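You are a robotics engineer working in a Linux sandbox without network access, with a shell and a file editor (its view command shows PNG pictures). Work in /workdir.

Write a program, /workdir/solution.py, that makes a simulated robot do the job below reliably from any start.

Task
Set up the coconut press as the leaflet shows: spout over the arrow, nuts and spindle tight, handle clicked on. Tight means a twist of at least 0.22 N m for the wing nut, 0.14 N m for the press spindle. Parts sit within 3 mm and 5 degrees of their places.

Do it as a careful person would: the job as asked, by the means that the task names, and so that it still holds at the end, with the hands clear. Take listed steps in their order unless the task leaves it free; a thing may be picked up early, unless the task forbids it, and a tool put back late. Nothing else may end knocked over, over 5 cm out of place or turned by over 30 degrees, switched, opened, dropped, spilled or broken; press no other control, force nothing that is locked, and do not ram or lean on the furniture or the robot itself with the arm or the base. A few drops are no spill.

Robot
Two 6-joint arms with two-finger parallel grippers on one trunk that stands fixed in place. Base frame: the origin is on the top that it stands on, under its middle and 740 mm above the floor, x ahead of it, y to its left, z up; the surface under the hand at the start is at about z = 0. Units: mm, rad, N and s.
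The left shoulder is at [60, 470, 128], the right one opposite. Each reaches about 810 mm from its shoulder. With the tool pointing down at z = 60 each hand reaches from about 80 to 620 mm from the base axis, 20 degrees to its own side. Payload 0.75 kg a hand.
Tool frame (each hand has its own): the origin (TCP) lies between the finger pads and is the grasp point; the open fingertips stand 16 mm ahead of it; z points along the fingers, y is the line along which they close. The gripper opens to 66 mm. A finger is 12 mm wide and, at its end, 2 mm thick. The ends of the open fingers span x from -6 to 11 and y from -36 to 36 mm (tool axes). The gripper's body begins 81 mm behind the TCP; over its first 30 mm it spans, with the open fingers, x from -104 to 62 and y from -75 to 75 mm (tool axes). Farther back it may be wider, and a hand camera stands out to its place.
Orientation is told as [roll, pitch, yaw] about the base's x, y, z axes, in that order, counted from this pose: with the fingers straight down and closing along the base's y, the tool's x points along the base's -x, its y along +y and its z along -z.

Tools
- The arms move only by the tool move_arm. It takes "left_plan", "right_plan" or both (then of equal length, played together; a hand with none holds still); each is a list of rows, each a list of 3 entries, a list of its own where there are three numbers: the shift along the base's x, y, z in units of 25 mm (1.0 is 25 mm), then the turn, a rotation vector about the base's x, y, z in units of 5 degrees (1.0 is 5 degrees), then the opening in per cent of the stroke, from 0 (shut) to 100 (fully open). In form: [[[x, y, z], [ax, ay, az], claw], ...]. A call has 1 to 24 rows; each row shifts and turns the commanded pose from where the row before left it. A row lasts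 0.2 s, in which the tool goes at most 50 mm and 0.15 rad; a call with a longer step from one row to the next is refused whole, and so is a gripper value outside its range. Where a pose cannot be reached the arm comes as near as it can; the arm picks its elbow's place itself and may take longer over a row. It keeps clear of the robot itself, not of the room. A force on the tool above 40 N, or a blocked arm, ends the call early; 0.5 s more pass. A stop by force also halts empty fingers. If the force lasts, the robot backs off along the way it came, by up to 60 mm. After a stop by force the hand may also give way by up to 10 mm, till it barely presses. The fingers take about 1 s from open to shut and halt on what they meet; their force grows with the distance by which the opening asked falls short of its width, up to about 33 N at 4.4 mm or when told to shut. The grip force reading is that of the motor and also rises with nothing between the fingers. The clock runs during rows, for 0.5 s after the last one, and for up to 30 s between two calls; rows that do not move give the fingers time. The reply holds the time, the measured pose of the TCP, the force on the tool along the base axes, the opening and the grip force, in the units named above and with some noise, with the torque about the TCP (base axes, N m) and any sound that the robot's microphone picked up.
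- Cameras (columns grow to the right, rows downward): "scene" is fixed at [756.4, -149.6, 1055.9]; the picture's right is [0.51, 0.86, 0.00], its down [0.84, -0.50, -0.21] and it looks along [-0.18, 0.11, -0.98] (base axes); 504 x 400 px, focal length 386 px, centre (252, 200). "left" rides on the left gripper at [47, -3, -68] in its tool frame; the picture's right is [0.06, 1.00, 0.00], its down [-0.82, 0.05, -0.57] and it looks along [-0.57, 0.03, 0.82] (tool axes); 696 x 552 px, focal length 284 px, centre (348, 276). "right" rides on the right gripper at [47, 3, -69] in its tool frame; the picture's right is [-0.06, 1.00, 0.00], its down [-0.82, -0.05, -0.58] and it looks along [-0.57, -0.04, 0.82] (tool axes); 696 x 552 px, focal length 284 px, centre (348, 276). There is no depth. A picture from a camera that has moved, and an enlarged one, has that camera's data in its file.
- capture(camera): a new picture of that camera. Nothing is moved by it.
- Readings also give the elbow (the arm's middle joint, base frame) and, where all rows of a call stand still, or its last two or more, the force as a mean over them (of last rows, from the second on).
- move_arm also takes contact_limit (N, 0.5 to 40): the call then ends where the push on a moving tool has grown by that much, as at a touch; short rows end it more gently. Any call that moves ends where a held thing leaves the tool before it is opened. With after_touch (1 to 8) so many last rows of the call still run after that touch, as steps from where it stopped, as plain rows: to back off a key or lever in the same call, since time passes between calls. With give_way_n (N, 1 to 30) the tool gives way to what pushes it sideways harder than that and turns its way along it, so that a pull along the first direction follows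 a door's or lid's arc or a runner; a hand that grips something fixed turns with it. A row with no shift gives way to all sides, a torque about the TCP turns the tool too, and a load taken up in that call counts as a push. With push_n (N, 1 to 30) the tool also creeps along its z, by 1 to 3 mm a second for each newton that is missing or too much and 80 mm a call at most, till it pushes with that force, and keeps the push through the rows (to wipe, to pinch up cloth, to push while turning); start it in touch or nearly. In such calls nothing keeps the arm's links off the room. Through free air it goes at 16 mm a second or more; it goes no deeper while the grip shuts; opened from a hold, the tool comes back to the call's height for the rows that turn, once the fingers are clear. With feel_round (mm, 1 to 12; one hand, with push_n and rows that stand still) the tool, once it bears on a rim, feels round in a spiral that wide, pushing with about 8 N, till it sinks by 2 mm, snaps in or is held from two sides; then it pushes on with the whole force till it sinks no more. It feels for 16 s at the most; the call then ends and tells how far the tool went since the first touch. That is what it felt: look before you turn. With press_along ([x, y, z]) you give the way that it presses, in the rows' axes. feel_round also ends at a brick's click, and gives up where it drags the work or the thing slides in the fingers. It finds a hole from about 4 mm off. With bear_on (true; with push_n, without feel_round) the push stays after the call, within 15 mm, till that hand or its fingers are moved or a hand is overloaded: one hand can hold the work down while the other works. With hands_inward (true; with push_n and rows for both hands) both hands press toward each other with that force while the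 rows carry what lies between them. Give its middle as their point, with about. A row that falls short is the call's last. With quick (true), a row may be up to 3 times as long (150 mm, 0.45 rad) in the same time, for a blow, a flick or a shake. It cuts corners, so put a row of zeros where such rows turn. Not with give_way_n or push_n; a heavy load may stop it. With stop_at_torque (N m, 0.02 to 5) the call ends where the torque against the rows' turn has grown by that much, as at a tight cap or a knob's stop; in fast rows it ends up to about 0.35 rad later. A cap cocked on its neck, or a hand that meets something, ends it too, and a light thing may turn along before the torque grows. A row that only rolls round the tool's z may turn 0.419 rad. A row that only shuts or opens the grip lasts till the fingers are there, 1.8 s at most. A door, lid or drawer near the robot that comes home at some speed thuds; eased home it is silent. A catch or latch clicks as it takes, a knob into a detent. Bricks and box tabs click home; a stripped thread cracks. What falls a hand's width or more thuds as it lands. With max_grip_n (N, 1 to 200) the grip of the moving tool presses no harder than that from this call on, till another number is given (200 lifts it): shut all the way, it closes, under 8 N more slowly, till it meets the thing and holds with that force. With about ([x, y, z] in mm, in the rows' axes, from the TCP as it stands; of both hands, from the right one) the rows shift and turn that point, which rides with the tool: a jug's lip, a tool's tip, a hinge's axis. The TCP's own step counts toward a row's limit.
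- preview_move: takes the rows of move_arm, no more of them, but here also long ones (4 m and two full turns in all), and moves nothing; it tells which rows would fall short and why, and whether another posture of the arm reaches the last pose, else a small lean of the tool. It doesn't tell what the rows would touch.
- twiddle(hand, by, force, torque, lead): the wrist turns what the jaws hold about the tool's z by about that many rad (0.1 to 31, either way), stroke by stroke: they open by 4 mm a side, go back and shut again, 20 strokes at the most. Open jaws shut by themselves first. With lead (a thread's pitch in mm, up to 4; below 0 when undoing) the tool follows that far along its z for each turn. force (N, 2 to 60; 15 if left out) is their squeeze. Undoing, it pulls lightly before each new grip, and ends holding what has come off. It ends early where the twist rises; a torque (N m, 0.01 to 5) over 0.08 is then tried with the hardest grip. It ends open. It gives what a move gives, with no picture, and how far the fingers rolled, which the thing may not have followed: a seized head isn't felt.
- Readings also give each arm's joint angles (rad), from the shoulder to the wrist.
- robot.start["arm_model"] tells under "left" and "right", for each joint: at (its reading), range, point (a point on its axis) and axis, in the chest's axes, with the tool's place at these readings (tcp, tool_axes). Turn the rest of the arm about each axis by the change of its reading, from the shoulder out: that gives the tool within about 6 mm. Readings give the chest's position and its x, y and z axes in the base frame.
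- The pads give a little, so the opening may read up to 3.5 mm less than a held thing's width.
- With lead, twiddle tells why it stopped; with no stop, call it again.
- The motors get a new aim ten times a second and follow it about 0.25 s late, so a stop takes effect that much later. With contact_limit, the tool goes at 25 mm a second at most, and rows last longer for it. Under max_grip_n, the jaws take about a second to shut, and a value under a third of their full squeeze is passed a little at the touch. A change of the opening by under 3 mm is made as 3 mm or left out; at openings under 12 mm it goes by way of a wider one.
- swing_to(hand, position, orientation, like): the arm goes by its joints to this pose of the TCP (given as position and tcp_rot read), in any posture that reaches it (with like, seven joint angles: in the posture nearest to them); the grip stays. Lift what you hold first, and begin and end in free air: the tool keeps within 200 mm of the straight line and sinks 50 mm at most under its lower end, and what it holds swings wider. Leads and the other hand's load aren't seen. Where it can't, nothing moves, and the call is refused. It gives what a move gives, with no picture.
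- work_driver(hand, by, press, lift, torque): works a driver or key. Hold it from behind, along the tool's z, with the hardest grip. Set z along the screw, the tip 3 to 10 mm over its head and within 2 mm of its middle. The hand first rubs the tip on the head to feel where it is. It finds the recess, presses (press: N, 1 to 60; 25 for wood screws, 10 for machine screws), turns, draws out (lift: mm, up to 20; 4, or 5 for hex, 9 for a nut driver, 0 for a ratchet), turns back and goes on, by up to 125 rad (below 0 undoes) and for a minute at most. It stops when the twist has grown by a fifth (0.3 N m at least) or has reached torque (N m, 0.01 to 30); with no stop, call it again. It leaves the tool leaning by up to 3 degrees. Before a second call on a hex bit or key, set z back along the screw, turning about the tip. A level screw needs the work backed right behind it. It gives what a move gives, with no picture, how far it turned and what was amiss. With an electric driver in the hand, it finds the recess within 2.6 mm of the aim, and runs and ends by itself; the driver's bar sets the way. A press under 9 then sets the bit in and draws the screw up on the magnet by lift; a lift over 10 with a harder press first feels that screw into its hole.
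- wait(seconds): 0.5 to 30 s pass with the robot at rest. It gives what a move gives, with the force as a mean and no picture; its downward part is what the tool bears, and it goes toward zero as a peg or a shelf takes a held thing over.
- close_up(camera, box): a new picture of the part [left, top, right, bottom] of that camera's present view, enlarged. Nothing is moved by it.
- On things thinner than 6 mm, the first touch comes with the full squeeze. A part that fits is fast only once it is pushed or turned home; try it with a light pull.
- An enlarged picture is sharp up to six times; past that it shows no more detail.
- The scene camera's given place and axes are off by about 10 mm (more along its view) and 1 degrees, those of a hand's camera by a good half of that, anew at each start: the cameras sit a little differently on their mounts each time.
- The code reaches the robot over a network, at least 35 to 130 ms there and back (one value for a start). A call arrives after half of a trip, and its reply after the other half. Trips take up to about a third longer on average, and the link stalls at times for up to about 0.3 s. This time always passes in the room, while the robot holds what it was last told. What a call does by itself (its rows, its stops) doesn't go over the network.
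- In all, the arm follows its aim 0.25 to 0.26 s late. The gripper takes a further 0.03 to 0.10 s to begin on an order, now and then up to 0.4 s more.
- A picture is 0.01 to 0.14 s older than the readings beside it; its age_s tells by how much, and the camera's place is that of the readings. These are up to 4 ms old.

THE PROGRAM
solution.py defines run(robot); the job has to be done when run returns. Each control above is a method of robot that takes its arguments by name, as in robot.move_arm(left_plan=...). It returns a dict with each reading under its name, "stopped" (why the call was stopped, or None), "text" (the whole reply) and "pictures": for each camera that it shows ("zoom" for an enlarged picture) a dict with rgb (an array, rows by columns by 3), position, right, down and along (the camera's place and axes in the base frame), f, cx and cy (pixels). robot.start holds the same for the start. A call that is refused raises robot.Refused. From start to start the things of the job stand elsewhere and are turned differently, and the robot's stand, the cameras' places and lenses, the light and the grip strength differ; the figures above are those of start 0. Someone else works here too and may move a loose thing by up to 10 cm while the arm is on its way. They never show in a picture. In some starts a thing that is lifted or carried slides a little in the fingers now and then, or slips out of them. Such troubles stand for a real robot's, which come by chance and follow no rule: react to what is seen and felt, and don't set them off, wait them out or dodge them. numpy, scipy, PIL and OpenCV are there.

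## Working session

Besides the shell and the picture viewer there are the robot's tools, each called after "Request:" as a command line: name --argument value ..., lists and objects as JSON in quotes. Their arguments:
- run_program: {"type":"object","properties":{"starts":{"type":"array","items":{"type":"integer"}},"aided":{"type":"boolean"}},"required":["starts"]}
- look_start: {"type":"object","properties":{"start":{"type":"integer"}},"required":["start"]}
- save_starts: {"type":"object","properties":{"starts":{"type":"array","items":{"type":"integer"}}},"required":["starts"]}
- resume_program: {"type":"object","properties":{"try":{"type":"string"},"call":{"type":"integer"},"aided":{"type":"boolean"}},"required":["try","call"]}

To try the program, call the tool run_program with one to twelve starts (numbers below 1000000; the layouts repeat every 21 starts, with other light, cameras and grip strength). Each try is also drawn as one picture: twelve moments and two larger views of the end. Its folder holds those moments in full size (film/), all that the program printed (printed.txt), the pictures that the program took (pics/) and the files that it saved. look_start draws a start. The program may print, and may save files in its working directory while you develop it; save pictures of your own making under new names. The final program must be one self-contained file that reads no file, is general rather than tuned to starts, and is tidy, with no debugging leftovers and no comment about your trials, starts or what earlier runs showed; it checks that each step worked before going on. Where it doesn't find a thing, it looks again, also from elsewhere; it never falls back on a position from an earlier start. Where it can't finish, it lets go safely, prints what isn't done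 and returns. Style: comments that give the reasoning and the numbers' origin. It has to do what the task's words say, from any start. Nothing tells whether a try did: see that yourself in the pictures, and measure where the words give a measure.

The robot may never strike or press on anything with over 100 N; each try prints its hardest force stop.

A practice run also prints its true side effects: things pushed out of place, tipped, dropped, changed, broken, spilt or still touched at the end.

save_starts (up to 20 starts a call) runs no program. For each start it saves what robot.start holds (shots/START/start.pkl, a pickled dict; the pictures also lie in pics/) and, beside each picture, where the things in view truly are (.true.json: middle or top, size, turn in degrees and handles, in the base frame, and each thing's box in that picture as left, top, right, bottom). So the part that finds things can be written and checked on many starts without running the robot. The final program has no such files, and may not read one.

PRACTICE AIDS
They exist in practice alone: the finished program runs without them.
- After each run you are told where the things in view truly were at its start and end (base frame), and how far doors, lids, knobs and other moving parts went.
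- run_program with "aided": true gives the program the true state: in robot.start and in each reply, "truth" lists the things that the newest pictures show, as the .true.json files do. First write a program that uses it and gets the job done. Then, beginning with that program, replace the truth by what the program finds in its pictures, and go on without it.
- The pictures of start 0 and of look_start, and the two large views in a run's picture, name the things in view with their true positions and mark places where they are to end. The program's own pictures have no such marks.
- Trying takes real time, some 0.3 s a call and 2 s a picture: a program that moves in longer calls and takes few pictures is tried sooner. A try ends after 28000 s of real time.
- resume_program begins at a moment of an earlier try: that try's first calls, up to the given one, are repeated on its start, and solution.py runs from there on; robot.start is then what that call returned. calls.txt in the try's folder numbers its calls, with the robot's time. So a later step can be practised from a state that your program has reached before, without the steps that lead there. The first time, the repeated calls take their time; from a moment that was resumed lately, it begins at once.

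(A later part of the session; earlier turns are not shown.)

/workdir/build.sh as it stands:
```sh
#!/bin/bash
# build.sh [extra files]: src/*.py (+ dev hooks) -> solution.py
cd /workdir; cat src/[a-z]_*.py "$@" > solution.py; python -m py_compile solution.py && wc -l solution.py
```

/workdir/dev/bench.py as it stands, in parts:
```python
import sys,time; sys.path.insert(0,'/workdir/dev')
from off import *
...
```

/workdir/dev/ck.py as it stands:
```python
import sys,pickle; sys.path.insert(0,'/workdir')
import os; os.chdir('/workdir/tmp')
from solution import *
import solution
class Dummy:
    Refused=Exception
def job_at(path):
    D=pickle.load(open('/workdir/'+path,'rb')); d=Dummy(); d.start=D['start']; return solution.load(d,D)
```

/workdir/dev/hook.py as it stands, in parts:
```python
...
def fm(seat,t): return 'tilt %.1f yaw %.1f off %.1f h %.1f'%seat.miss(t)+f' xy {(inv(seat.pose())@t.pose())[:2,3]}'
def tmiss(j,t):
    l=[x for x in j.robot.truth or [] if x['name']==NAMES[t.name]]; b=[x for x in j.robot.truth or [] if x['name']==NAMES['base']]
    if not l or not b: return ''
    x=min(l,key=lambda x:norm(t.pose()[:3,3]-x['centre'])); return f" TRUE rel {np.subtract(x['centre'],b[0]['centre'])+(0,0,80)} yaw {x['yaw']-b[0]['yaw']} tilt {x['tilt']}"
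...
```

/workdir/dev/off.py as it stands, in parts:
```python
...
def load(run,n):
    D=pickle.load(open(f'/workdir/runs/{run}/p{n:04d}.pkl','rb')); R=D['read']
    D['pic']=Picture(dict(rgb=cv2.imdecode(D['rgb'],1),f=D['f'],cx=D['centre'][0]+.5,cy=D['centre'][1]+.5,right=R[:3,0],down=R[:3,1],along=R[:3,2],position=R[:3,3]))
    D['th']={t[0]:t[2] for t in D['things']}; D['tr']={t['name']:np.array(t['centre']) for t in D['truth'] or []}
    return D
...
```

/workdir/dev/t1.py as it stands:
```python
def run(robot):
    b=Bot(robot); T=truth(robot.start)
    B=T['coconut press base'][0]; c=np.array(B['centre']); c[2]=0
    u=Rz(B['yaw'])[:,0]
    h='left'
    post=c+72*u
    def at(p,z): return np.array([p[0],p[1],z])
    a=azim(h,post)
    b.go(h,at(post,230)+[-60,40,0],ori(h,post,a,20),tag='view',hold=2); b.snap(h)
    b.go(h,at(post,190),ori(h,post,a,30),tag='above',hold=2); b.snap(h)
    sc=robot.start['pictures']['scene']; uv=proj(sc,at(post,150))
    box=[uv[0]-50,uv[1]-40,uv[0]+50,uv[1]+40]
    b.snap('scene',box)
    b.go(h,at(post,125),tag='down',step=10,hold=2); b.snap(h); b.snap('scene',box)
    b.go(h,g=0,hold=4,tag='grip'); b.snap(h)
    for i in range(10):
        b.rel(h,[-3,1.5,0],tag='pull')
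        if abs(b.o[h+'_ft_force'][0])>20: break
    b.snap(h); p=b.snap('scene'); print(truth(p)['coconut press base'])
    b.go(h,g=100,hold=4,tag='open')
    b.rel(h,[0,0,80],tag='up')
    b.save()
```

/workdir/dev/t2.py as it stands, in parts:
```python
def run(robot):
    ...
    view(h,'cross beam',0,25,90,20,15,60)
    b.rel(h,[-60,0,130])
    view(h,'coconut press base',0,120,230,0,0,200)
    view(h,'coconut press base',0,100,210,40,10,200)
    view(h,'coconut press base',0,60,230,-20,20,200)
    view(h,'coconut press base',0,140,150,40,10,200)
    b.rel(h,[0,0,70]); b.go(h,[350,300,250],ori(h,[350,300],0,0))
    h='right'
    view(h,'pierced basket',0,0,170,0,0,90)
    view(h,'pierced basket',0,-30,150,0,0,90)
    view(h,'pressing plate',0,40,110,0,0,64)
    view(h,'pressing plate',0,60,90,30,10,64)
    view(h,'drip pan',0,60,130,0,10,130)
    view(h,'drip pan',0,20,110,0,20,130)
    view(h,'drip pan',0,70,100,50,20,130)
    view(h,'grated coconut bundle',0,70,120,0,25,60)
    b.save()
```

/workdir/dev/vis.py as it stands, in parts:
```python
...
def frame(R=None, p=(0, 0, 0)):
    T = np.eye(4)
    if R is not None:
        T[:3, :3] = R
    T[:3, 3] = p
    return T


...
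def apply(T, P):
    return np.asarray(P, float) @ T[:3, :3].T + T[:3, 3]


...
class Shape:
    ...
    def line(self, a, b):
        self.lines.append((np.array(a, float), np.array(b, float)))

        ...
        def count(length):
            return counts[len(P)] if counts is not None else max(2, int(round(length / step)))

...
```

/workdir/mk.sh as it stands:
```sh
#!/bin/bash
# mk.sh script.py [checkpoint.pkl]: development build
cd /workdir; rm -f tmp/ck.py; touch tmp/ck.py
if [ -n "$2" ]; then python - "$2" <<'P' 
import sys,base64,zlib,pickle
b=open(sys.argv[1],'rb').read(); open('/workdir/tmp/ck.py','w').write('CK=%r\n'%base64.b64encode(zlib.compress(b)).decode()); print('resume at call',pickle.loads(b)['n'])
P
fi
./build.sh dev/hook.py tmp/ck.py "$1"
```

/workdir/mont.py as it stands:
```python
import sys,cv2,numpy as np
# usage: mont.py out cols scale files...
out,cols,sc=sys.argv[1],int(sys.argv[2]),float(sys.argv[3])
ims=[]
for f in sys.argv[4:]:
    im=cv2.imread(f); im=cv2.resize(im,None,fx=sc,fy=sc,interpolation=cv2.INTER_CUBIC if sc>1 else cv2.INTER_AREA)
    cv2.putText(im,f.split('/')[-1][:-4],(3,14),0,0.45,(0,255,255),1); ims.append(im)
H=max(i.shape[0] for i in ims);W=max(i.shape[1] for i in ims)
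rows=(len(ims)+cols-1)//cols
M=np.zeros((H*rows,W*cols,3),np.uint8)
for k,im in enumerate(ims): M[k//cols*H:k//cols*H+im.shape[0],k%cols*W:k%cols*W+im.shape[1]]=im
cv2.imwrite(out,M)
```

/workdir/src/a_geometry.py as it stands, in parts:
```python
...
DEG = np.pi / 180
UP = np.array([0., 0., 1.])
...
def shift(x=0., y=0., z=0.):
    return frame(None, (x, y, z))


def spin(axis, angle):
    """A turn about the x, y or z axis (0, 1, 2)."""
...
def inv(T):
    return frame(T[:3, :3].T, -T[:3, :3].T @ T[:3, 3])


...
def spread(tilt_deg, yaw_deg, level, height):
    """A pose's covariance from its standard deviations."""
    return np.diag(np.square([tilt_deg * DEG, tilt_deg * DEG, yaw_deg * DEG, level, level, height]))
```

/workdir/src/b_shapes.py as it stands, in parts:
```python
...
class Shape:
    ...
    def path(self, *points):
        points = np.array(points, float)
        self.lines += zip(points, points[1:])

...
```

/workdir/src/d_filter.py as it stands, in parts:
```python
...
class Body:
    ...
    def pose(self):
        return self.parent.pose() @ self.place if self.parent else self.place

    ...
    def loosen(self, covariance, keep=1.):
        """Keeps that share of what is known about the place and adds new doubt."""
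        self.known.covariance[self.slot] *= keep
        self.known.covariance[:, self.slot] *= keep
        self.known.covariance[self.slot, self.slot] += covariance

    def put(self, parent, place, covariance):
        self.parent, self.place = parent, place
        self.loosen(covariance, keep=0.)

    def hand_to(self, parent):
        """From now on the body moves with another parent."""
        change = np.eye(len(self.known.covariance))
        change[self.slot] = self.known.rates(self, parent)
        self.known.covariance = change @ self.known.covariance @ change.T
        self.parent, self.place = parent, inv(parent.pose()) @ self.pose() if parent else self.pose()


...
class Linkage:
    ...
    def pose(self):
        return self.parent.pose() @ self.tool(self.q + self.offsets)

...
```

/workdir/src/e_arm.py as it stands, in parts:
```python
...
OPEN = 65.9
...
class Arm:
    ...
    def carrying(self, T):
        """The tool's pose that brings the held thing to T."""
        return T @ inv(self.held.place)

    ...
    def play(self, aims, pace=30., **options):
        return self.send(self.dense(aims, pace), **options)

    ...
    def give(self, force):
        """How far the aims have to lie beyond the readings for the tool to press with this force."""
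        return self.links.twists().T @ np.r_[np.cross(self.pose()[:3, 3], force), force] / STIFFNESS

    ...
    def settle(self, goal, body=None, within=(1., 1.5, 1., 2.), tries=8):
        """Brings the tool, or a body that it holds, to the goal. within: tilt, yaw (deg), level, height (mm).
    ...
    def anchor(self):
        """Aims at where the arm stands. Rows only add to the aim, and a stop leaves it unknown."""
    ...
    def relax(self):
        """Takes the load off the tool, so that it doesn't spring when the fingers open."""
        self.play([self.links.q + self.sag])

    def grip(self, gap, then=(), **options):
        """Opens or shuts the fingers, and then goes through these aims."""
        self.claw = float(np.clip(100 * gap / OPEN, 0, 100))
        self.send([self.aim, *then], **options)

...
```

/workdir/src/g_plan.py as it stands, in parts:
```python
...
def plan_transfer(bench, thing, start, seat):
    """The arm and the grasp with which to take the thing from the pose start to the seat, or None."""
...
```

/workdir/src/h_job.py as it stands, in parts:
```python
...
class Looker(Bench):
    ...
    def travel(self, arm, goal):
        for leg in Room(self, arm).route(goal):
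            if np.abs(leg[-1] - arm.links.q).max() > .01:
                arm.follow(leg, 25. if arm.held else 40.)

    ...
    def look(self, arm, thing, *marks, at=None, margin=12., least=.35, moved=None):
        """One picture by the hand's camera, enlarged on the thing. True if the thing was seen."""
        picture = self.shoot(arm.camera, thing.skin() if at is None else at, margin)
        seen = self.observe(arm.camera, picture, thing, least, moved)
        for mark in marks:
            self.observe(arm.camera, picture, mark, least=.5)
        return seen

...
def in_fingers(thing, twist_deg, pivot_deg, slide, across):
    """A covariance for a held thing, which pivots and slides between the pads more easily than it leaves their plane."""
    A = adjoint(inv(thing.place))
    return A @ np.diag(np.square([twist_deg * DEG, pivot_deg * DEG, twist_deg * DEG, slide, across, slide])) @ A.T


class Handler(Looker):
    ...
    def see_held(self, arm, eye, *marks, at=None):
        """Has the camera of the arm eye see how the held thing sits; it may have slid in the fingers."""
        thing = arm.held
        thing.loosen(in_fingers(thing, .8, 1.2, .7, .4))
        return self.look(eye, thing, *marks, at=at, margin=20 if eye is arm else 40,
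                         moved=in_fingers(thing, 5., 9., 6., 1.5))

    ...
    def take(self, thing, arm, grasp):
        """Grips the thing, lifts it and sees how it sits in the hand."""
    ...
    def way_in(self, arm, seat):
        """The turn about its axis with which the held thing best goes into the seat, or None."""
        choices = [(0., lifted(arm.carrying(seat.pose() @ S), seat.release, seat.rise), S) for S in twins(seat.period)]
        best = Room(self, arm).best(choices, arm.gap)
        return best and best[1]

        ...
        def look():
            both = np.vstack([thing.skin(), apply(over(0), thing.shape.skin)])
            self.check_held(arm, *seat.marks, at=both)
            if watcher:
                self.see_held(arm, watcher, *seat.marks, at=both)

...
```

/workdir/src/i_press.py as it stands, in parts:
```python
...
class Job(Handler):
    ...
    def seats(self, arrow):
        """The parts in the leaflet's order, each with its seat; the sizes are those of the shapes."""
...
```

```bash
cd /workdir && cat > tmp/a.py <<'E'
import sys; sys.path.insert(0,'/workdir/dev')
from off import *
import re
for run in '033_start0 033_start2 033_start3 033_start5 034_start4 034_start6 034_start7 034_start8 034_start9 034_start11 034_start13'.split():
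    print(run)
    for f in sorted(glob.glob(f'/workdir/runs/{run}/p0*.pkl')):
        D=pickle.load(open(f,'rb')); tr={t['name']:t for t in D['truth'] or []}
        if 'grated coconut bundle' in tr and 'coconut press base' in tr and 'pierced basket' in tr:
            b=tr['grated coconut bundle']; rel=np.subtract(b['centre'],tr['coconut press base']['centre'])+(0,0,80)
            th={t[0]:t[2] for t in D['things']}
            est=apply(th['bundle'],(0,0,27.5))-th['base'][:3,3]
            T,gap,q=D['arms'][D['cam']=='right']
            if norm(rel[:2])<10 and rel[2]<92:
                print('  ',f[-8:-4],'true',rel,'tilt',b['tilt'],'yaw',b['yaw'],'size',b.get('size'),'basket',np.subtract(tr['pierced basket']['centre'],tr['coconut press base']['centre'])[:2],'est',est,'tool x',T[:3,0].round(2).tolist(),'y',T[:2,1].round(2).tolist())
                if rel[2]<55: break
E
OMP_NUM_THREADS=1 python tmp/a.py | cut -c1-200
```

```text
033_start0
   0250 true [-1.  1. 88.] tilt 1 yaw -179.0 size [58.0, 58.0, 55.0] basket [1. 2.] est [-0.5 -0.3 86.8] tool x [-0.37, 0.86, -0.36] y [0.92, 0.4]
   0253 true [-1. -1. 50.] tilt 0 yaw 178.0 size [58.0, 58.0, 55.0] basket [0. 1.] est [ 0.3 -0.9 49. ] tool x [-0.37, 0.86, -0.35] y [0.92, 0.4]
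033_start2
   0209 true [-1.  0. 91.] tilt 2 yaw -140.0 size [58.0, 58.0, 55.0] basket [ 0. -1.] est [ 0.5  1.4 90. ] tool x [-0.47, -0.81, -0.35] y [-0.87, 0.5]
   0212 true [-1. -1. 86.] tilt 1 yaw -140.0 size [58.0, 58.0, 55.0] basket [ 0. -1.] est [ 0.  -0.3 84.8] tool x [-0.48, -0.81, -0.34] y [-0.86, 0.51]
   0215 true [-2. -1. 50.] tilt 0 yaw -141.0 size [58.0, 58.0, 55.0] basket [ 0. -1.] est [ 0.   0.3 49. ] tool x [-0.48, -0.81, -0.34] y [-0.86, 0.51]
033_start3
   0222 true [-1. -1. 88.] tilt 0 yaw 156.0 size [58.0, 58.0, 55.0] basket [1. 0.] est [-0.4 -1.1 86.9] tool x [-0.53, -0.77, -0.36] y [-0.83, 0.56]
   0229 true [-1. -2. 85.] tilt 1 yaw 157.0 size [58.0, 58.0, 55.0] basket [1. 0.] est [-0.7 -1.2 83.7] tool x [-0.51, -0.78, -0.35] y [-0.84, 0.55]
   0233 true [-1. -1. 85.] tilt 0 yaw 156.0 size [58.0, 58.0, 55.0] basket [1. 0.] est [-0.7 -0.2 83.4] tool x [-0.53, -0.77, -0.36] y [-0.83, 0.56]
   0236 true [-2. -1. 50.] tilt 0 yaw 156.0 size [58.0, 58.0, 55.0] basket [1. 0.] est [ 0.7  1.7 49. ] tool x [-0.53, -0.77, -0.36] y [-0.83, 0.56]
033_start5
   0215 true [-1. -1. 88.] tilt 2 yaw 133.0 size [58.0, 58.0, 55.0] basket [2. 1.] est [-0.4 -0.4 87.3] tool x [-0.49, -0.81, -0.33] y [-0.85, 0.53]
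   0218 true [-1. -2. 50.] tilt 0 yaw 133.0 size [58.0, 58.0, 55.0] basket [2. 0.] est [ 0.1  1.2 49. ] tool x [-0.5, -0.81, -0.32] y [-0.85, 0.53]
034_start4
   0170 true [ 1.  0. 84.] tilt 1 yaw 96.0 size [58.0, 58.0, 55.0] basket [ 0. -1.] est [ 0.1 -0.3 84.4] tool x [-0.52, -0.79, -0.34] y [-0.84, 0.55]
   0173 true [-3. -1. 50.] tilt 0 yaw 96.0 size [58.0, 58.0, 55.0] basket [ 0. -1.] est [-0. -0. 49.] tool x [-0.51, -0.79, -0.33] y [-0.84, 0.54]
034_start6
   0193 true [ 0.  1. 88.] tilt 1 yaw 104.0 size [58.0, 58.0, 55.0] basket [0. 0.] est [-0.6 -0.1 88.3] tool x [-0.49, -0.8, -0.35] y [-0.85, 0.53]
   0197 true [ 1.  1. 82.] tilt 1 yaw 103.0 size [58.0, 58.0, 55.0] basket [0. 0.] est [ 0.4 -0.2 82. ] tool x [-0.51, -0.79, -0.35] y [-0.84, 0.55]
   0200 true [-3.  0. 50.] tilt 0 yaw 103.0 size [58.0, 58.0, 55.0] basket [0. 0.] est [-0.  0. 49.] tool x [-0.51, -0.78, -0.35] y [-0.83, 0.55]
034_start7
   0174 true [ 1.  1. 89.] tilt 1 yaw 96.0 size [58.0, 58.0, 55.0] basket [0. 0.] est [ 1.1  0.3 88.7] tool x [-0.38, -0.87, -0.33] y [-0.92, 0.4]
   0183 true [ 0.  2. 83.] tilt 1 yaw 99.0 size [58.0, 58.0, 55.0] basket [0. 0.] est [ 0.2  1.7 83.2] tool x [-0.33, -0.88, -0.33] y [-0.93, 0.36]
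   0187 true [ 0.  0. 83.] tilt 2 yaw 94.0 size [58.0, 58.0, 55.0] basket [0. 0.] est [ 0.2  0.1 83.3] tool x [-0.42, -0.85, -0.32] y [-0.9, 0.44]
   0190 true [-4.  0. 50.] tilt 0 yaw 95.0 size [58.0, 58.0, 55.0] basket [-1.  0.] est [-0.  0. 49.] tool x [-0.42, -0.85, -0.31] y [-0.9, 0.44]
034_start8
   0201 true [ 0.  1. 86.] tilt 1 yaw 168.0 size [58.0, 58.0, 55.0] basket [2. 0.] est [-0.6  0.6 86.9] tool x [-0.51, -0.8, -0.33] y [-0.84, 0.54]
   0207 true [ 0. -1. 83.] tilt 1 yaw 166.0 size [58.0, 58.0, 55.0] basket [2. 0.] est [ 0.2 -0.5 83.8] tool x [-0.54, -0.78, -0.32] y [-0.82, 0.57]
   0210 true [-2. -1. 50.] tilt 0 yaw 167.0 size [58.0, 58.0, 55.0] basket [1. 0.] est [-0. -0. 49.] tool x [-0.53, -0.78, -0.33] y [-0.83, 0.56]
034_start9
   0175 true [ 1.  1. 88.] tilt 0 yaw 72.0 size [58.0, 58.0, 55.0] basket [1. 1.] est [ 0.9  0.4 89.1] tool x [-0.44, -0.83, -0.34] y [-0.88, 0.47]
   0184 true [ 2.  2. 83.] tilt 1 yaw 73.0 size [58.0, 58.0, 55.0] basket [1. 1.] est [ 1.4  1.8 84.1] tool x [-0.42, -0.85, -0.34] y [-0.9, 0.45]
   0187 true [ 1.  0. 83.] tilt 1 yaw 72.0 size [58.0, 58.0, 55.0] basket [1. 1.] est [ 0.6  0.2 83.5] tool x [-0.43, -0.84, -0.33] y [-0.89, 0.46]
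   0191 true [ 0.  0. 83.] tilt 1 yaw 75.0 size [58.0, 58.0, 55.0] basket [1. 1.] est [ 0.5  0.1 83. ] tool x [-0.39, -0.86, -0.33] y [-0.91, 0.42]
   0196 true [-1. -2. 50.] tilt 0 yaw 71.0 size [58.0, 58.0, 55.0] basket [0. 0.] est [-0. -0. 49.] tool x [-0.45, -0.83, -0.33] y [-0.88, 0.47]
034_start11
   0263 true [ 1.  1. 83.] tilt 1 yaw -31.0 size [58.0, 58.0, 55.0] basket [-1.  0.] est [ 0.6  1.7 83.9] tool x [-0.46, 0.82, -0.33] y [0.87, 0.49]
   0266 true [ 0. -1. 83.] tilt 1 yaw -32.0 size [58.0, 58.0, 55.0] basket [-1.  0.] est [ 0.2  0.2 84.2] tool x [-0.45, 0.83, -0.33] y [0.88, 0.47]
   0269 true [-2.  2. 50.] tilt 0 yaw -32.0 size [58.0, 58.0, 55.0] basket [-1.  0.] est [-0. -0. 49.] tool x [-0.45, 0.83, -0.33] y [0.88, 0.47]
034_start13
   0199 true [ 1. -3. 88.] tilt 1 yaw 119.0 size [58.0, 58.0, 55.0] basket [1. 0.] est [ 1.2 -2.7 87.9] tool x [-0.47, -0.82, -0.34] y [-0.87, 0.5]
   0201 true [ 0.  0. 84.] tilt 0 yaw 120.0 size [58.0, 58.0, 55.0] basket [1. 0.] est [ 0.3 -0.1 84. ] tool x [-0.45, -0.83, -0.34] y [-0.88, 0.48]
   0204 true [-3.  1. 50.] tilt 0 yaw 121.0 size [58.0, 58.0, 55.0] basket [1. 0.] est [-0. -0. 49.] tool x [-0.45, -0.83, -0.34] y [-0.88, 0.48]
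```

```bash
cd /workdir && diff <(sed -n '/^# --.* planning/,/^# --.* the press/p' runs/033_start3/solution.py) <(sed -n '/^# --.* planning/,/^# --.* the press/p' runs/034_start4/solution.py) | cut -c1-170; grep -n -A14 "def grip" runs/033_start3/solution.py | head -8; for r in 034_start4 034_start7; do awk '$1>=168 && $1<=190' runs/$r/trace.txt | cut -c1-130 | grep -B3 -A1 "gap 6"; done | head -30
```

```text
362a363,368
> def in_fingers(thing, twist_deg, pivot_deg, slide, across):
>     """A covariance for a held thing, which pivots and slides between the pads more easily than it leaves their plane."""
>     A = adjoint(inv(thing.place))
>     return A @ np.diag(np.square([twist_deg * DEG, pivot_deg * DEG, twist_deg * DEG, slide, across, slide])) @ A.T
> 
> 
368,369c374,377
<         arm.held.loosen(spread(1., 1., .7, .7))
<         return self.look(eye, arm.held, *marks, at=at, margin=20 if eye is arm else 40, moved=spread(6., 6., 4., 4.))
---
>         thing = arm.held
>         thing.loosen(in_fingers(thing, .8, 1.2, .7, .4))
>         return self.look(eye, thing, *marks, at=at, margin=20 if eye is arm else 40,
>                          moved=in_fingers(thing, 5., 9., 6., 1.5))
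393c401,402
<         thing.hand_to(arm.tool, spread(3., 3., 1.5, 1.))
---
>         thing.hand_to(arm.tool)
>         thing.loosen(in_fingers(thing, 3., 3., 1.2, 1.2))
471c480
<         # The pan has to face the arrow, and the handle has 6 degrees of play on its square.
---
>         # Pan, basket and plate each have a millimetre of play, which would add up, and the handle 6 degrees.
473,474c482,484
<             if seat.marks and abs(seat.miss(thing)[1]) > 2:
<                 arm.settle(thing.pose() @ spin(2, -seat.miss(thing)[1] * DEG), thing, (3., 1., 2., 3.), tries=2)
---
>             _, yaw, offset, _ = seat.miss(thing)
>             if seat.marks and seat.way == 'slide' and (abs(yaw) > 2 or offset > 1.2):
>                 arm.settle(over(height() + .5), thing, (2., 1., .6, 2.), tries=2)
480d489
<         thing.hand_to(seat.parent, spread(2., 2., 1., 1.5))
483,484c492,495
<             thing.place = thing.place @ shift(z=-seat.miss(thing)[3])
<             thing.loosen(spread(2., 0, 2., 1.))
---
>             thing.put(seat.parent, seat.place, spread(.5, 1., 1.5, .5))
>         else:
>             thing.hand_to(seat.parent)
>             thing.loosen(spread(2., 2., 1., 1.5))
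501c512
<                     thing.hand_to(None, np.zeros((6, 6)))
---
>                     thing.hand_to(None)
873:    def grip(self, gap, then=(), **options):
874-        """Opens or shuts the fingers, and then goes through these aims."""
875-        self.claw = float(np.clip(100 * gap / OPEN, 0, 100))
876-        self.send([self.aim, *then], **options)
877-
878-    def solids(self, q=None, gap=None):
879-        """The fingers, the hand and the two links with their poses."""
880-        q = self.links.q if q is None else q
168 right rows 1 p [353.1  27.9 115.6] f [ 0.2 -0.7 -1.1] tq [-0.03, -0.02, 0.04] gap 55.5 5.1
169 right rows 1 p [353.6  28.2 116.1] f [-1.4 -0.9 -1.5] tq [0.07, 0.01, -0.04] gap 55.5 4.4
171 right rows 1 p [353.3  27.8 116.2] f [-2.7 -2.6 -1.8] tq [0.02, -0.01, -0.04] gap 66.0 0.0
172 right rows 5 p [343.4  14.  159. ] f [ 0.2  0.6 -1.9] tq [0.06, -0.05, -0.02] gap 66.0 0.1
174 right rows 1 p [343.1  14.  159.3] f [ 0.9  0.9 -1.4] tq [0.0, 0.01, -0.05] gap 40.0 0.0
184 right rows 1 p [350.8  31.4 115.8] f [ 3.1  4.1 -2. ] tq [0.06, -0.01, -0.02] gap 55.0 6.6
185 right rows 1 p [352.1  30.7 116.1] f [ 0.6  0.5 -0.2] tq [-0.06, 0.07, 0.07] gap 55.0 6.6
186 right rows 1 p [351.7  30.8 113.8] f [-1.3 -1.9 -0.5] tq [0.0, -0.03, 0.06] gap 55.0 6.9
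188 right rows 1 p [350.9  30.6 113. ] f [-2.3 -3.1 -0.5] tq [0.08, -0.04, -0.02] gap 65.9 0.0
189 right rows 7 p [345.5  16.7 155.6] f [-0.1  1.2 -2. ] tq [0.02, -0.06, 0.01] gap 65.9 0.1
```

```bash
cd /workdir && python mont.py tmp/a.png 2 1 runs/034_start7/o0187.jpg runs/034_start7/o0190.jpg runs/034_start4/o0170.jpg runs/034_start4/o0173.jpg
```

```text
(no output)
```

View /workdir/tmp/a.png

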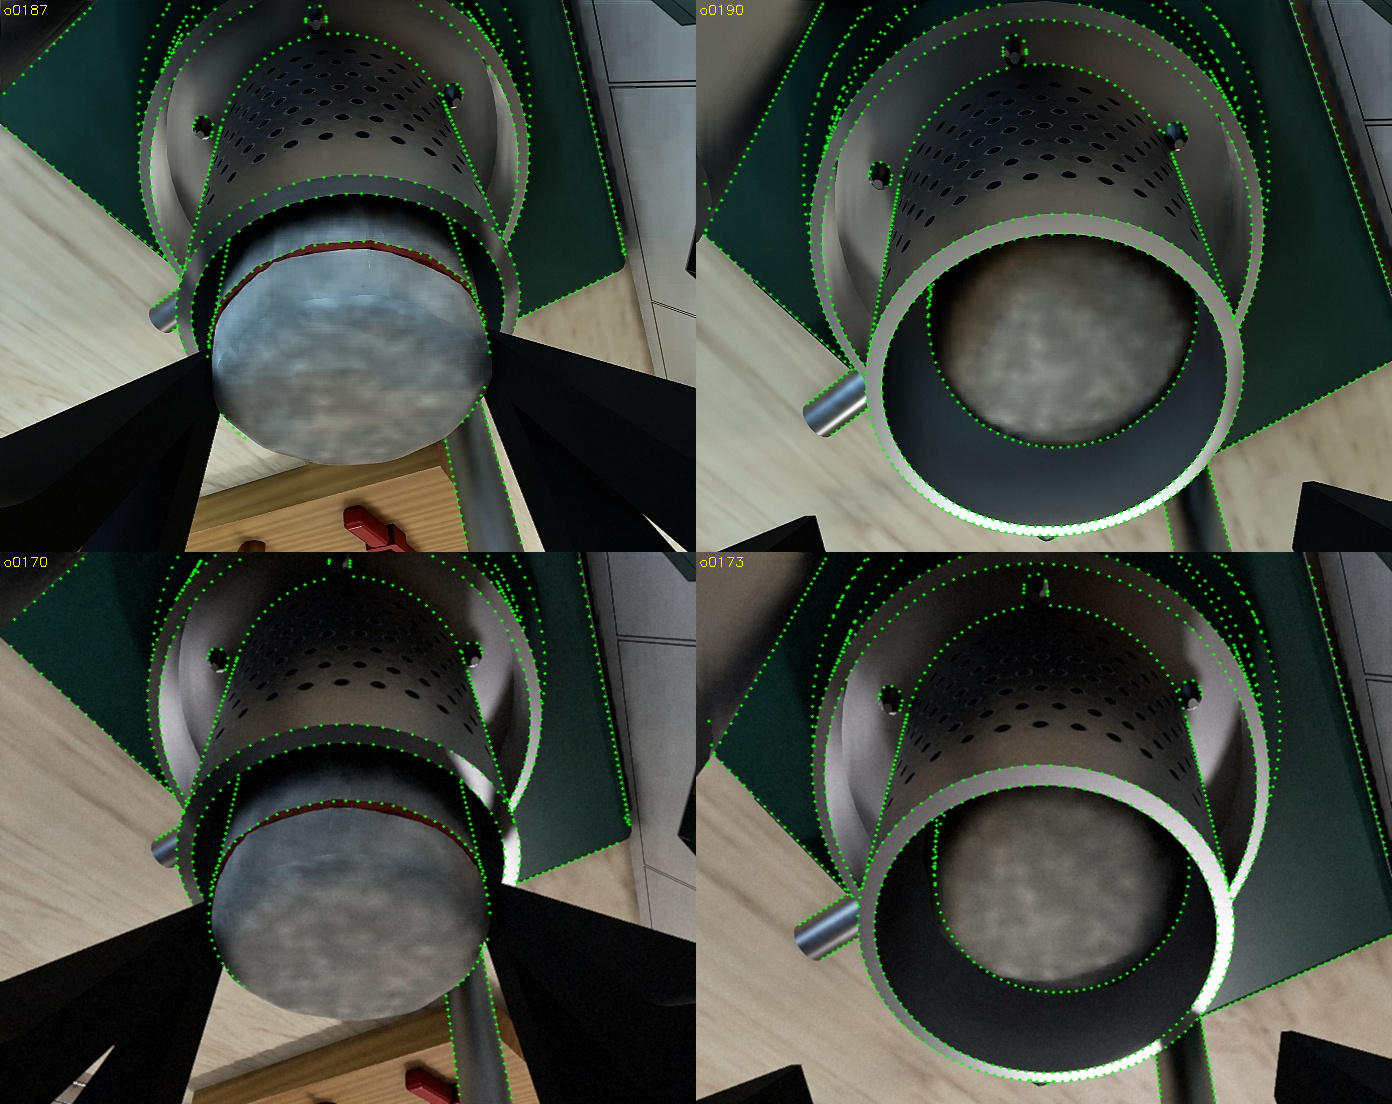

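```bash
cd /workdir
python - <<'E'
import re
def sub(f,a,b,n=1):
    s=open(f).read(); assert s.count(a)==n,(f,a,s.count(a)); open(f,'w').write(s.replace(a,b))
open('/workdir/dev/ed.py','w').write('''def sub(f,a,b,n=1):
    f='/workdir/'+f; s=open(f).read(); assert s.count(a)==n,(f,a,s.count(a)); open(f,'w').write(s.replace(a,b))
def cut(f,a,b,new):
    "replaces from a up to (not including) b"
    f='/workdir/'+f; s=open(f).read(); assert s.count(a)==1,(f,a,s.count(a)); i=s.index(a); j=s.index(b,i) if b else len(s); open(f,'w').write(s[:i]+new+s[j:])
''')
E
cat > dev/r9.py <<'E'

def script(j):
    for a in j.arms: a.anchor()
    t,seat=j.seats(j.arrow)[2]; seat.marks=[j.base,j.pan]
    arm,G=plan_transfer(j,t,t.pose(),seat); j.take(t,arm,G)
    turn=j.way_in(arm,seat); j.travel(arm,arm.carrying(seat.pose()@turn@shift(z=148)))
    G=inv(t.place); G0=inv(seat.pose())@arm.carrying(seat.pose()@turn)
    trials=[(33,0,0,'')]*3+[(33,3,0,''),(33,-3,0,''),(33,0,3,''),(33,0,-3,'')]*2+[(33,0,0,'slow')]*3+[(25,0,0,'')]*3+[(15,0,0,'')]*2+[(33,0,0,'weak')]*2
    for h,tx,ty,how in trials:
        M=shift(*apply(seat.pose(),(0,0,h+27.5))); goal=M@spin(0,tx*DEG)@spin(1,ty*DEG)@inv(M)@seat.pose()@turn@shift(z=h)
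        arm.line(arm.carrying(goal),10.); j.see_held(arm,arm,*seat.marks); arm.settle(goal,t,(.7,10,1.,1.5))
        j.see_held(arm,arm,*seat.marks); A=t.pose(); ta=tmiss(j,t)
        if how=='slow': arm.grip(60)
        if how=='weak':
            arm.grip(0,then=[arm.aim]*8,max_grip_n=1); print('weak gap',arm.gap,j.robot.last[arm.side+'_finger_force'])
        arm.grip(OPEN,max_grip_n=200); arm.held=None
        t.put(j.base,seat.place@turn,spread(.1,.1,4,.1))
        j.look(arm,t,*seat.marks,margin=25); B=t.pose()
        print(f'DROP h {h} {tx} {ty} {how}: top leans {A[:2,2]/DEG} shift {(apply(B,(0,0,27.5))-apply(A,(0,0,27.5)))}',ta,'->',tmiss(j,t),flush=True)
        T=B@inv(turn)@G0; arm.line(T,8.); arm.settle(T,within=(2.,2.,1.2,1.5)); arm.grip(0,max_grip_n=5)
        t.hand_to(arm.tool); t.loosen(in_fingers(t,3,3,1.2,1.2)); arm.held=t
KEEP=False
E
./mk.sh dev/r9.py runs/034_start7/ck_1pan.pkl
```

```text
resume at call 119
2025 solution.py
```

Request:
resume_program --try "034_start7" --call 119 --aided true

```text
start 7: the program ran to its end; ended at 528 s after 284 calls; force stops 0; side effects: press bundle is still touched; press base is still touched; picture: runs/035_start7/film.png
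truly, at the start (base frame, mm): coconut press base middle [535.0, 72.0, 80.0], turned 89.0 degrees; drip pan middle [628.0, -186.0, 23.0], turned 34.0 degrees; pierced basket middle [479.0, -275.0, 45.0], turned -79.0 degrees; grated coconut bundle middle [454.0, -183.0, 38.0], turned 90.0 degrees; pressing plate middle [588.0, -340.0, 28.0], turned 140.0 degrees; cross beam middle [636.0, 310.0, 41.0], turned 89.0 degrees; wing nut middle [555.0, 247.0, 40.0], turned 89.0 degrees; wing nut middle [557.0, 322.0, 40.0], turned 89.0 degrees; press spindle middle [478.0, 394.0, 49.0], turned 89.0 degrees; red press handle middle [456.0, 285.0, 37.0], turned 89.0 degrees; coconut press leaflet middle [182.0, 39.0, 133.0], turned 96.0 degrees; press parts board middle [540.0, -243.0, 5.0], turned 90.0 degrees
truly, at the end (base frame, mm): coconut press base middle [355.0, 26.0, 80.0], turned 96.0 degrees; drip pan middle [369.0, 27.0, 31.0], turned 95.0 degrees; pierced basket middle [479.0, -275.0, 45.0], turned -79.0 degrees; grated coconut bundle middle [357.0, 21.0, 50.0], turned 150.0 degrees; pressing plate middle [588.0, -340.0, 28.0], turned 140.0 degrees; cross beam middle [636.0, 310.0, 41.0], turned 89.0 degrees; wing nut middle [555.0, 247.0, 40.0], turned 89.0 degrees; wing nut middle [557.0, 322.0, 40.0], turned 89.0 degrees; press spindle middle [478.0, 394.0, 49.0], turned 89.0 degrees; red press handle middle [456.0, 285.0, 37.0], turned 89.0 degrees; coconut press leaflet middle [182.0, 39.0, 133.0], turned 96.0 degrees; press parts board middle [540.0, -243.0, 5.0], turned 90.0 degrees; press parts rack middle [537.0, 333.0, 15.0], turned 89.0 degrees
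 right sees bundle 0.73 n115 moved [ 0.5 -0.9  0. ] [-0.6 -0.4  1.3] err [-4.  -1.1 -0.3] yaw 0.0 tilt 0.6/1
   [298] right sees bundle 0.62 n128 moved [-0. -0. -0.] [-4.3 -5.6  0.2] err [-4.   1.1 -1. ] yaw 0.0 tilt 0.0/0
DROP h 33 0 0 slow: top leans [-0.3 -0.4] shift [  1.7  -7.4 -33.6]  TRUE rel [ 0. -1. 82.] yaw 56.0 tilt 0 ->  TRUE rel [ 1. -9. 50.] yaw 55.0 tilt 0
   [318] right sees bundle 0.60 n118 moved [-0.   0.1  0. ] [ 0.8 -3.   0.2] err [-3.9  0.5 -1. ] yaw 0.0 tilt 0.0/0
DROP h 25 0 0 : top leans [-0.2 -0.1] shift [  2.5  -1.3 -24.4]  TRUE rel [ 0. -1. 73.] yaw 55.0 tilt 0 ->  TRUE rel [ 2. -3. 50.] yaw 54.0 tilt 0
   [324] right sees bundle 0.74 n112 moved [ 0.7 -1.1  0.1] [-0.4  1.   1.3] err [-3.8 -0.6  0.2] yaw 0.0 tilt 0.8/1
DROP h 25 0 0 : top leans [-0.2 -0.4] shift [ -1.6   1.1 -25.1]  TRUE rel [ 0. -1. 74.] yaw 55.0 tilt 1 ->  TRUE rel [-2.  0. 50.] yaw 54.0 tilt 0
   [336] right sees bundle 0.72 n115 moved [ 0.8 -1.4  0. ] [-0.3  1.9  1. ] err [-3.8 -0.9  0.3] yaw 0.0 tilt 0.7/0
   [342] right sees bundle 0.71 n121 moved [ 0.  -0.1 -0. ] [-1.9 -4.1  0.7] err [-4.7 -0.1 -1. ] yaw 0.0 tilt 0.0/0
DROP h 25 0 0 : top leans [-0.  -0.1] shift [  2.3  -4.4 -25. ]  TRUE rel [-1.  0. 74.] yaw 57.0 tilt 1 ->  TRUE rel [ 2. -5. 50.] yaw 55.0 tilt 0
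   [357] right sees bundle 0.59 n114 moved [-0.1  0.1 -0. ] [-3.   0.3  0.1] err [-3.7 -0.3 -1. ] yaw 0.0 tilt 0.0/0
DROP h 15 0 0 : top leans [-0.1 -0.3] shift [ -2.4  -0.9 -14.6]  TRUE rel [ 0. -1. 63.] yaw 55.0 tilt 0 ->  TRUE rel [-3. -3. 50.] yaw 55.0 tilt 0
   [369] right sees bundle 0.60 n113 moved [-0.1  0.1 -0. ] [-1.9 -3.6  0.2] err [-4.   0.2 -1. ] yaw 0.0 tilt 0.0/0
DROP h 15 0 0 : top leans [ 0.  -0.4] shift [  1.6  -2.  -14.6]  TRUE rel [ 0. -2. 63.] yaw 55.0 tilt 0 ->  TRUE rel [ 1. -5. 50.] yaw 54.0 tilt 0
weak gap 55.4 3.6
   [379] right sees bundle 0.61 n125 moved [-0.   0.1 -0. ] [-1.6 -6.3  0.5] err [-3.9 -0.1 -1. ] yaw 0.0 tilt 0.0/0
DROP h 33 0 0 weak: top leans [-0.3 -0.5] shift [  4.3  -4.4 -33.1]  TRUE rel [-1. -1. 82.] yaw 54.0 tilt 0 ->  TRUE rel [ 3. -6. 50.] yaw 54.0 tilt 0
   [387] right sees bundle 0.73 n110 moved [ 0.5 -1.   0. ] [-0.8  1.6  0.9] err [-4.2 -0.9 -0.6] yaw 0.0 tilt 1.0/1
weak gap 55.2 3.5
   [393] right sees bundle 0.69 n128 moved [-0.  -0.1 -0. ] [-2.  -6.9  0.7] err [-4.7 -0.9 -1. ] yaw 0.0 tilt 0.0/0
DROP h 33 0 0 weak: top leans [-0.4 -0.1] shift [  4.6  -5.9 -31.8]  TRUE rel [-1.  0. 81.] yaw 55.0 tilt 1 ->  TRUE rel [ 4. -6. 50.] yaw 55.0 tilt 0
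```

```bash
cd /workdir; grep DROP runs/035_start7/printed.txt | sed 's/TRUE rel//g' | cut -c1-160
```

```text
DROP h 33 0 0 : top leans [0.3 0.1] shift [ -5.9  -1.8 -31.7]   [ 0.  0. 80.] yaw 43.0 tilt 1 ->   [-7. -3. 50.] yaw 44.0 tilt 0
DROP h 33 0 0 : top leans [ 0.1 -0.4] shift [ -6.7   1.4 -34. ]   [ 1.  0. 83.] yaw 47.0 tilt 0 ->   [-6.  2. 50.] yaw 46.0 tilt 0
DROP h 33 0 0 : top leans [ 0.2 -0.1] shift [ -5.6  -0.1 -32.5]   [ 0. -1. 81.] yaw 49.0 tilt 1 ->   [-7. -2. 50.] yaw 50.0 tilt 0
DROP h 33 3 0 : top leans [ 0.2 -3.5] shift [ -0.2   5.1 -31.4]   [ 0.  0. 80.] yaw 52.0 tilt 3 ->   [-1.  4. 50.] yaw 53.0 tilt 0
DROP h 33 -3 0 : top leans [-0.3  2.9] shift [  0.6  -3.8 -33. ]   [ 0.  0. 82.] yaw 54.0 tilt 4 ->   [ 0. -5. 50.] yaw 53.0 tilt 0
DROP h 33 0 3 : top leans [ 3. -0.] shift [ -5.5  -2.6 -32.9]   [ 0.  0. 82.] yaw 57.0 tilt 3 ->   [-6. -3. 50.] yaw 56.0 tilt 0
DROP h 33 0 -3 : top leans [-3.3 -0.5] shift [  4.3  -0.7 -33.6]   [ 0. -1. 83.] yaw 56.0 tilt 3 ->   [ 4. -1. 50.] yaw 55.0 tilt 0
DROP h 33 3 0 : top leans [ 0.1 -3.3] shift [  1.6   5.1 -32.3]   [ 1.  0. 81.] yaw 56.0 tilt 2 ->   [ 2.  4. 50.] yaw 55.0 tilt 0
DROP h 33 -3 0 : top leans [-0.6  2.1] shift [  3.5  -7.8 -34.3]   [ 0.  0. 84.] yaw 54.0 tilt 2 ->   [ 4. -8. 50.] yaw 50.0 tilt 0
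DROP h 33 0 3 : top leans [ 3.2 -0. ] shift [ -6.3  -0.6 -32.1]   [ 0. -1. 81.] yaw 53.0 tilt 3 ->   [-7. -3. 50.] yaw 53.0 tilt 0
DROP h 33 0 -3 : top leans [-3.1 -0.8] shift [  9.   -1.4 -32.2]   [-1. -1. 81.] yaw 53.0 tilt 3 ->   [ 8. -2. 50.] yaw 50.0 tilt 0
DROP h 33 0 0 slow: top leans [-0. -0.] shift [ -3.5  -4.8 -32.7]   [-1. -1. 82.] yaw 52.0 tilt 1 ->   [-5. -7. 50.] yaw 53.0 tilt 0
DROP h 33 0 0 slow: top leans [ 0.3 -0.1] shift [ -0.2  -4.8 -32.2]   [ 0.  0. 81.] yaw 55.0 tilt 1 ->   [-1. -5. 50.] yaw 54.0 tilt 0
DROP h 33 0 0 slow: top leans [-0.3 -0.4] shift [  1.7  -7.4 -33.6]   [ 0. -1. 82.] yaw 56.0 tilt 0 ->   [ 1. -9. 50.] yaw 55.0 tilt 0
DROP h 25 0 0 : top leans [-0.2 -0.1] shift [  2.5  -1.3 -24.4]   [ 0. -1. 73.] yaw 55.0 tilt 0 ->   [ 2. -3. 50.] yaw 54.0 tilt 0
DROP h 25 0 0 : top leans [-0.2 -0.4] shift [ -1.6   1.1 -25.1]   [ 0. -1. 74.] yaw 55.0 tilt 1 ->   [-2.  0. 50.] yaw 54.0 tilt 0
DROP h 25 0 0 : top leans [-0.  -0.1] shift [  2.3  -4.4 -25. ]   [-1.  0. 74.] yaw 57.0 tilt 1 ->   [ 2. -5. 50.] yaw 55.0 tilt 0
DROP h 15 0 0 : top leans [-0.1 -0.3] shift [ -2.4  -0.9 -14.6]   [ 0. -1. 63.] yaw 55.0 tilt 0 ->   [-3. -3. 50.] yaw 55.0 tilt 0
DROP h 15 0 0 : top leans [ 0.  -0.4] shift [  1.6  -2.  -14.6]   [ 0. -2. 63.] yaw 55.0 tilt 0 ->   [ 1. -5. 50.] yaw 54.0 tilt 0
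DROP h 33 0 0 weak: top leans [-0.3 -0.5] shift [  4.3  -4.4 -33.1]   [-1. -1. 82.] yaw 54.0 tilt 0 ->   [ 3. -6. 50.] yaw 54.0 tilt 0
DROP h 33 0 0 weak: top leans [-0.4 -0.1] shift [  4.6  -5.9 -31.8]   [-1.  0. 81.] yaw 55.0 tilt 1 ->   [ 4. -6. 50.] yaw 55.0 tilt 0
```

```bash
cd /workdir
cat > dev/r10.py <<'E'

def script(j):
    for a in j.arms: a.anchor()
    t,seat=j.seats(j.arrow)[2]; seat.marks=[j.base,j.pan]
    arm,G=plan_transfer(j,t,t.pose(),seat); j.take(t,arm,G)
    turn=j.way_in(arm,seat); j.travel(arm,arm.carrying(seat.pose()@turn@shift(z=148)))
    goal=seat.pose()@turn@shift(z=2)
    arm.line(arm.carrying(goal),10.); j.see_held(arm,arm,*seat.marks); arm.settle(goal,t,(.7,10,1.,1.5))
    arm.grip(OPEN,max_grip_n=200); arm.held=None; t.put(j.base,seat.place@turn,spread(.1,.1,2,.1))
    arm.line(shift(z=30)@arm.pose()); j.look(arm,t,*seat.marks,margin=25)
    R=frame(arm.pose()[:3,:3])
    for gap,F,way in [(0,3,(1,0,0)),(0,3,(0,1,0)),(0,5,(-1,0,0)),(0,5,(0,-1,0)),(0,8,(1,0,0)),(0,8,(0,1,0))]:
        way=np.array(way,float); arm.grip(gap)
        T=shift(*apply(t.pose(),(0,0,58))-12*way)@R@shift(-8.8,0,-16)
        arm.line(T,8.); arm.settle(T); print('TRY',F,way,tmiss(j,t))
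        tip=lambda:apply(arm.pose(),(8.8,0,16))-seat.pose()[:3,3]
        arm.line(shift(z=-4)@T,3.,free=False); print('  touch',tip(),arm.force)
        arm.play([arm.aim+arm.give(-F*UP)]); print('  press',tip(),arm.force); p0=tip()
        for k in range(14):
            arm.play([arm.aim+arm.give(1.*way)]); print('    ',k,tip(),arm.force)
            if norm((tip()-p0)[:2])>5: break
        arm.relax(); arm.line(shift(z=15)@arm.pose(),free=False); t.loosen(spread(.1,.1,3,.1)); arm.grip(60); j.look(arm,t,*seat.marks,margin=25); print('  AFTER',fm(seat,t),tmiss(j,t))
KEEP=False
E
./mk.sh dev/r10.py runs/034_start7/ck_1pan.pkl
```

```text
resume at call 119
2026 solution.py
```

Request:
resume_program --try "034_start7" --call 119 --aided true

```text
start 7: the program ran to its end; ended at 343 s after 107 calls; force stops 0; side effects: none; picture: runs/036_start7/film.png
truly, at the start (base frame, mm): coconut press base middle [535.0, 72.0, 80.0], turned 89.0 degrees; drip pan middle [628.0, -186.0, 23.0], turned 34.0 degrees; pierced basket middle [479.0, -275.0, 45.0], turned -79.0 degrees; grated coconut bundle middle [454.0, -183.0, 38.0], turned 90.0 degrees; pressing plate middle [588.0, -340.0, 28.0], turned 140.0 degrees; cross beam middle [636.0, 310.0, 41.0], turned 89.0 degrees; wing nut middle [555.0, 247.0, 40.0], turned 89.0 degrees; wing nut middle [557.0, 322.0, 40.0], turned 89.0 degrees; press spindle middle [478.0, 394.0, 49.0], turned 89.0 degrees; red press handle middle [456.0, 285.0, 37.0], turned 89.0 degrees; coconut press leaflet middle [182.0, 39.0, 133.0], turned 96.0 degrees; press parts board middle [540.0, -243.0, 5.0], turned 90.0 degrees
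truly, at the end (base frame, mm): coconut press base middle [354.0, 27.0, 80.0], turned 97.0 degrees; drip pan middle [369.0, 30.0, 31.0], turned 96.0 degrees; pierced basket middle [479.0, -275.0, 45.0], turned -79.0 degrees; grated coconut bundle middle [356.0, 29.0, 50.0], turned 143.0 degrees; pressing plate middle [588.0, -340.0, 28.0], turned 140.0 degrees; cross beam middle [636.0, 310.0, 41.0], turned 89.0 degrees; wing nut middle [555.0, 247.0, 40.0], turned 89.0 degrees; wing nut middle [557.0, 322.0, 40.0], turned 89.0 degrees; press spindle middle [478.0, 394.0, 49.0], turned 89.0 degrees; red press handle middle [456.0, 285.0, 37.0], turned 89.0 degrees; coconut press leaflet middle [182.0, 39.0, 133.0], turned 96.0 degrees; press parts board middle [539.0, -243.0, 5.0], turned 90.0 degrees; press parts rack middle [537.0, 333.0, 15.0], turned 89.0 degrees
le 0.65 n117 moved [ 0.2 -0.2  0. ] [1.1 6.5 0.4] err [-4.4 -2.2 -1. ] yaw 0.0 tilt 0.0/0
   [171] right sees pan 0.86 n323 moved [-0.  0. -0.] [1.2 1.  0. ] err [-3.3 -2.1 -0.6] yaw 0.4 tilt 0.1/0
  AFTER tilt 0.0 yaw 0.0 off 9.7 h 0.1 xy [-2.2 -9.4]  TRUE rel [ 9.  0. 50.] yaw 44.0 tilt 0
TRY 5 [-1.  0.  0.]  TRUE rel [ 9.  0. 50.] yaw 45.0 tilt 0
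  touch [22.7  1.4 56.5] [ 0.9 -1.1  3.7]
  press [22.6  0.8 56.1] [ 0.4 -0.9  9.5]
     0 [22.3  1.1 56.1] [2.6 0.2 9.5]
     1 [21.6  1.5 56.1] [ 4.9  0.9 11.8]
     2 [18.8  2.7 55.9] [ 4.2 -2.6 11.9]
     3 [11.   7.  56.1] [ 5.  -1.7 10.2]
   [184] right sees bundle 0.65 n145 moved [ 0.2 -0.3 -0. ] [-2.6 13.3  0.3] err [-2.6 -2.9 -0.9] yaw 0.0 tilt 0.0/0
   [184] right sees base 0.80 n163 moved [-0.  -0.1 -0. ] [-1.  -1.3 -0.8] err [-4.7 -1.3 -0. ] yaw -0.5 tilt 0.0/0
  AFTER tilt 0.0 yaw 0.0 off 5.1 h 0.1 xy [5.  1.1]  TRUE rel [-3.  6. 50.] yaw 46.0 tilt 0
TRY 5 [ 0. -1.  0.]  TRUE rel [-3.  5. 50.] yaw 45.0 tilt 0
  touch [-0.8 18.2 56.6] [-1.  -2.1  3.2]
  press [-0.8 18.2 56.3] [-0.3  0.4  9.5]
     0 [-0.7 18.1 56.3] [-0.6  2.1  9.6]
     1 [-0.6 17.9 56.3] [-0.5  5.5 12.2]
     2 [ 1.  15.5 56.3] [-0.3  7.5 10.7]
     3 [ 2.7 11.7 56.2] [-3.   3.5 11.1]
   [198] right sees bundle 0.66 n145 moved [ 0.1 -0.2  0. ] [-2.3 -6.   0.7] err [-4.6 -1.3 -0.9] yaw 0.0 tilt 0.0/0
  AFTER tilt 0.0 yaw 0.0 off 0.4 h 0.1 xy [ 0.2 -0.4]  TRUE rel [ 1.  0. 50.] yaw 45.0 tilt 0
TRY 8 [1. 0. 0.]  TRUE rel [ 1.  0. 50.] yaw 45.0 tilt 0
  touch [-11.4   0.5  56.1] [-2.1 -2.2  3.6]
  press [-11.6   0.4  56. ] [ 0.3  3.  10.6]
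     0 [-11.4   0.1  55.9] [-2.1  2.7 13.3]
     1 [-11.   -0.3  56. ] [-6.  -0.3 11.4]
     2 [-5.5 -2.7 56. ] [-3.7  1.3 11.7]
   [210] right sees bundle 0.71 n120 moved [ 0.2 -0.4 -0. ] [ 1.8 -6.5  0.4] err [-5.8 -0.4 -0.9] yaw 0.0 tilt 0.1/0
  AFTER tilt 0.1 yaw 0.0 off 7.0 h 0.2 xy [-3.1 -6.3]  TRUE rel [ 7. -3. 50.] yaw 46.0 tilt 0
TRY 8 [0. 1. 0.]  TRUE rel [ 7. -3. 50.] yaw 46.0 tilt 0
  touch [  6.6 -13.3  56.2] [ 0.1 -0.5  4.9]
  press [  6.4 -13.6  56. ] [ 1.   1.6 11.5]
     0 [  6.3 -13.5  56. ] [ 1.   0.1 10.3]
     1 [  6.2 -13.1  56. ] [ 1.4 -2.4 11.9]
     2 [  4.9 -11.9  55.8] [ 3.3 -2.5 12.1]
     3 [  4.5 -11.6  55.9] [ 2.2 -5.6 12.3]
     4 [ 1.  -8.4 55.9] [ 2.1 -5.3 11.5]
   [226] right sees bundle 0.67 n117 moved [ 0.3 -0.2  0. ] [0.5 6.7 0.3] err [-4.3 -1.7 -0.8] yaw 0.0 tilt 0.1/0
  AFTER tilt 0.1 yaw 0.0 off 2.5 h 0.2 xy [ 1.3 -2.2]  TRUE rel [ 2.  2. 50.] yaw 46.0 tilt 0
```

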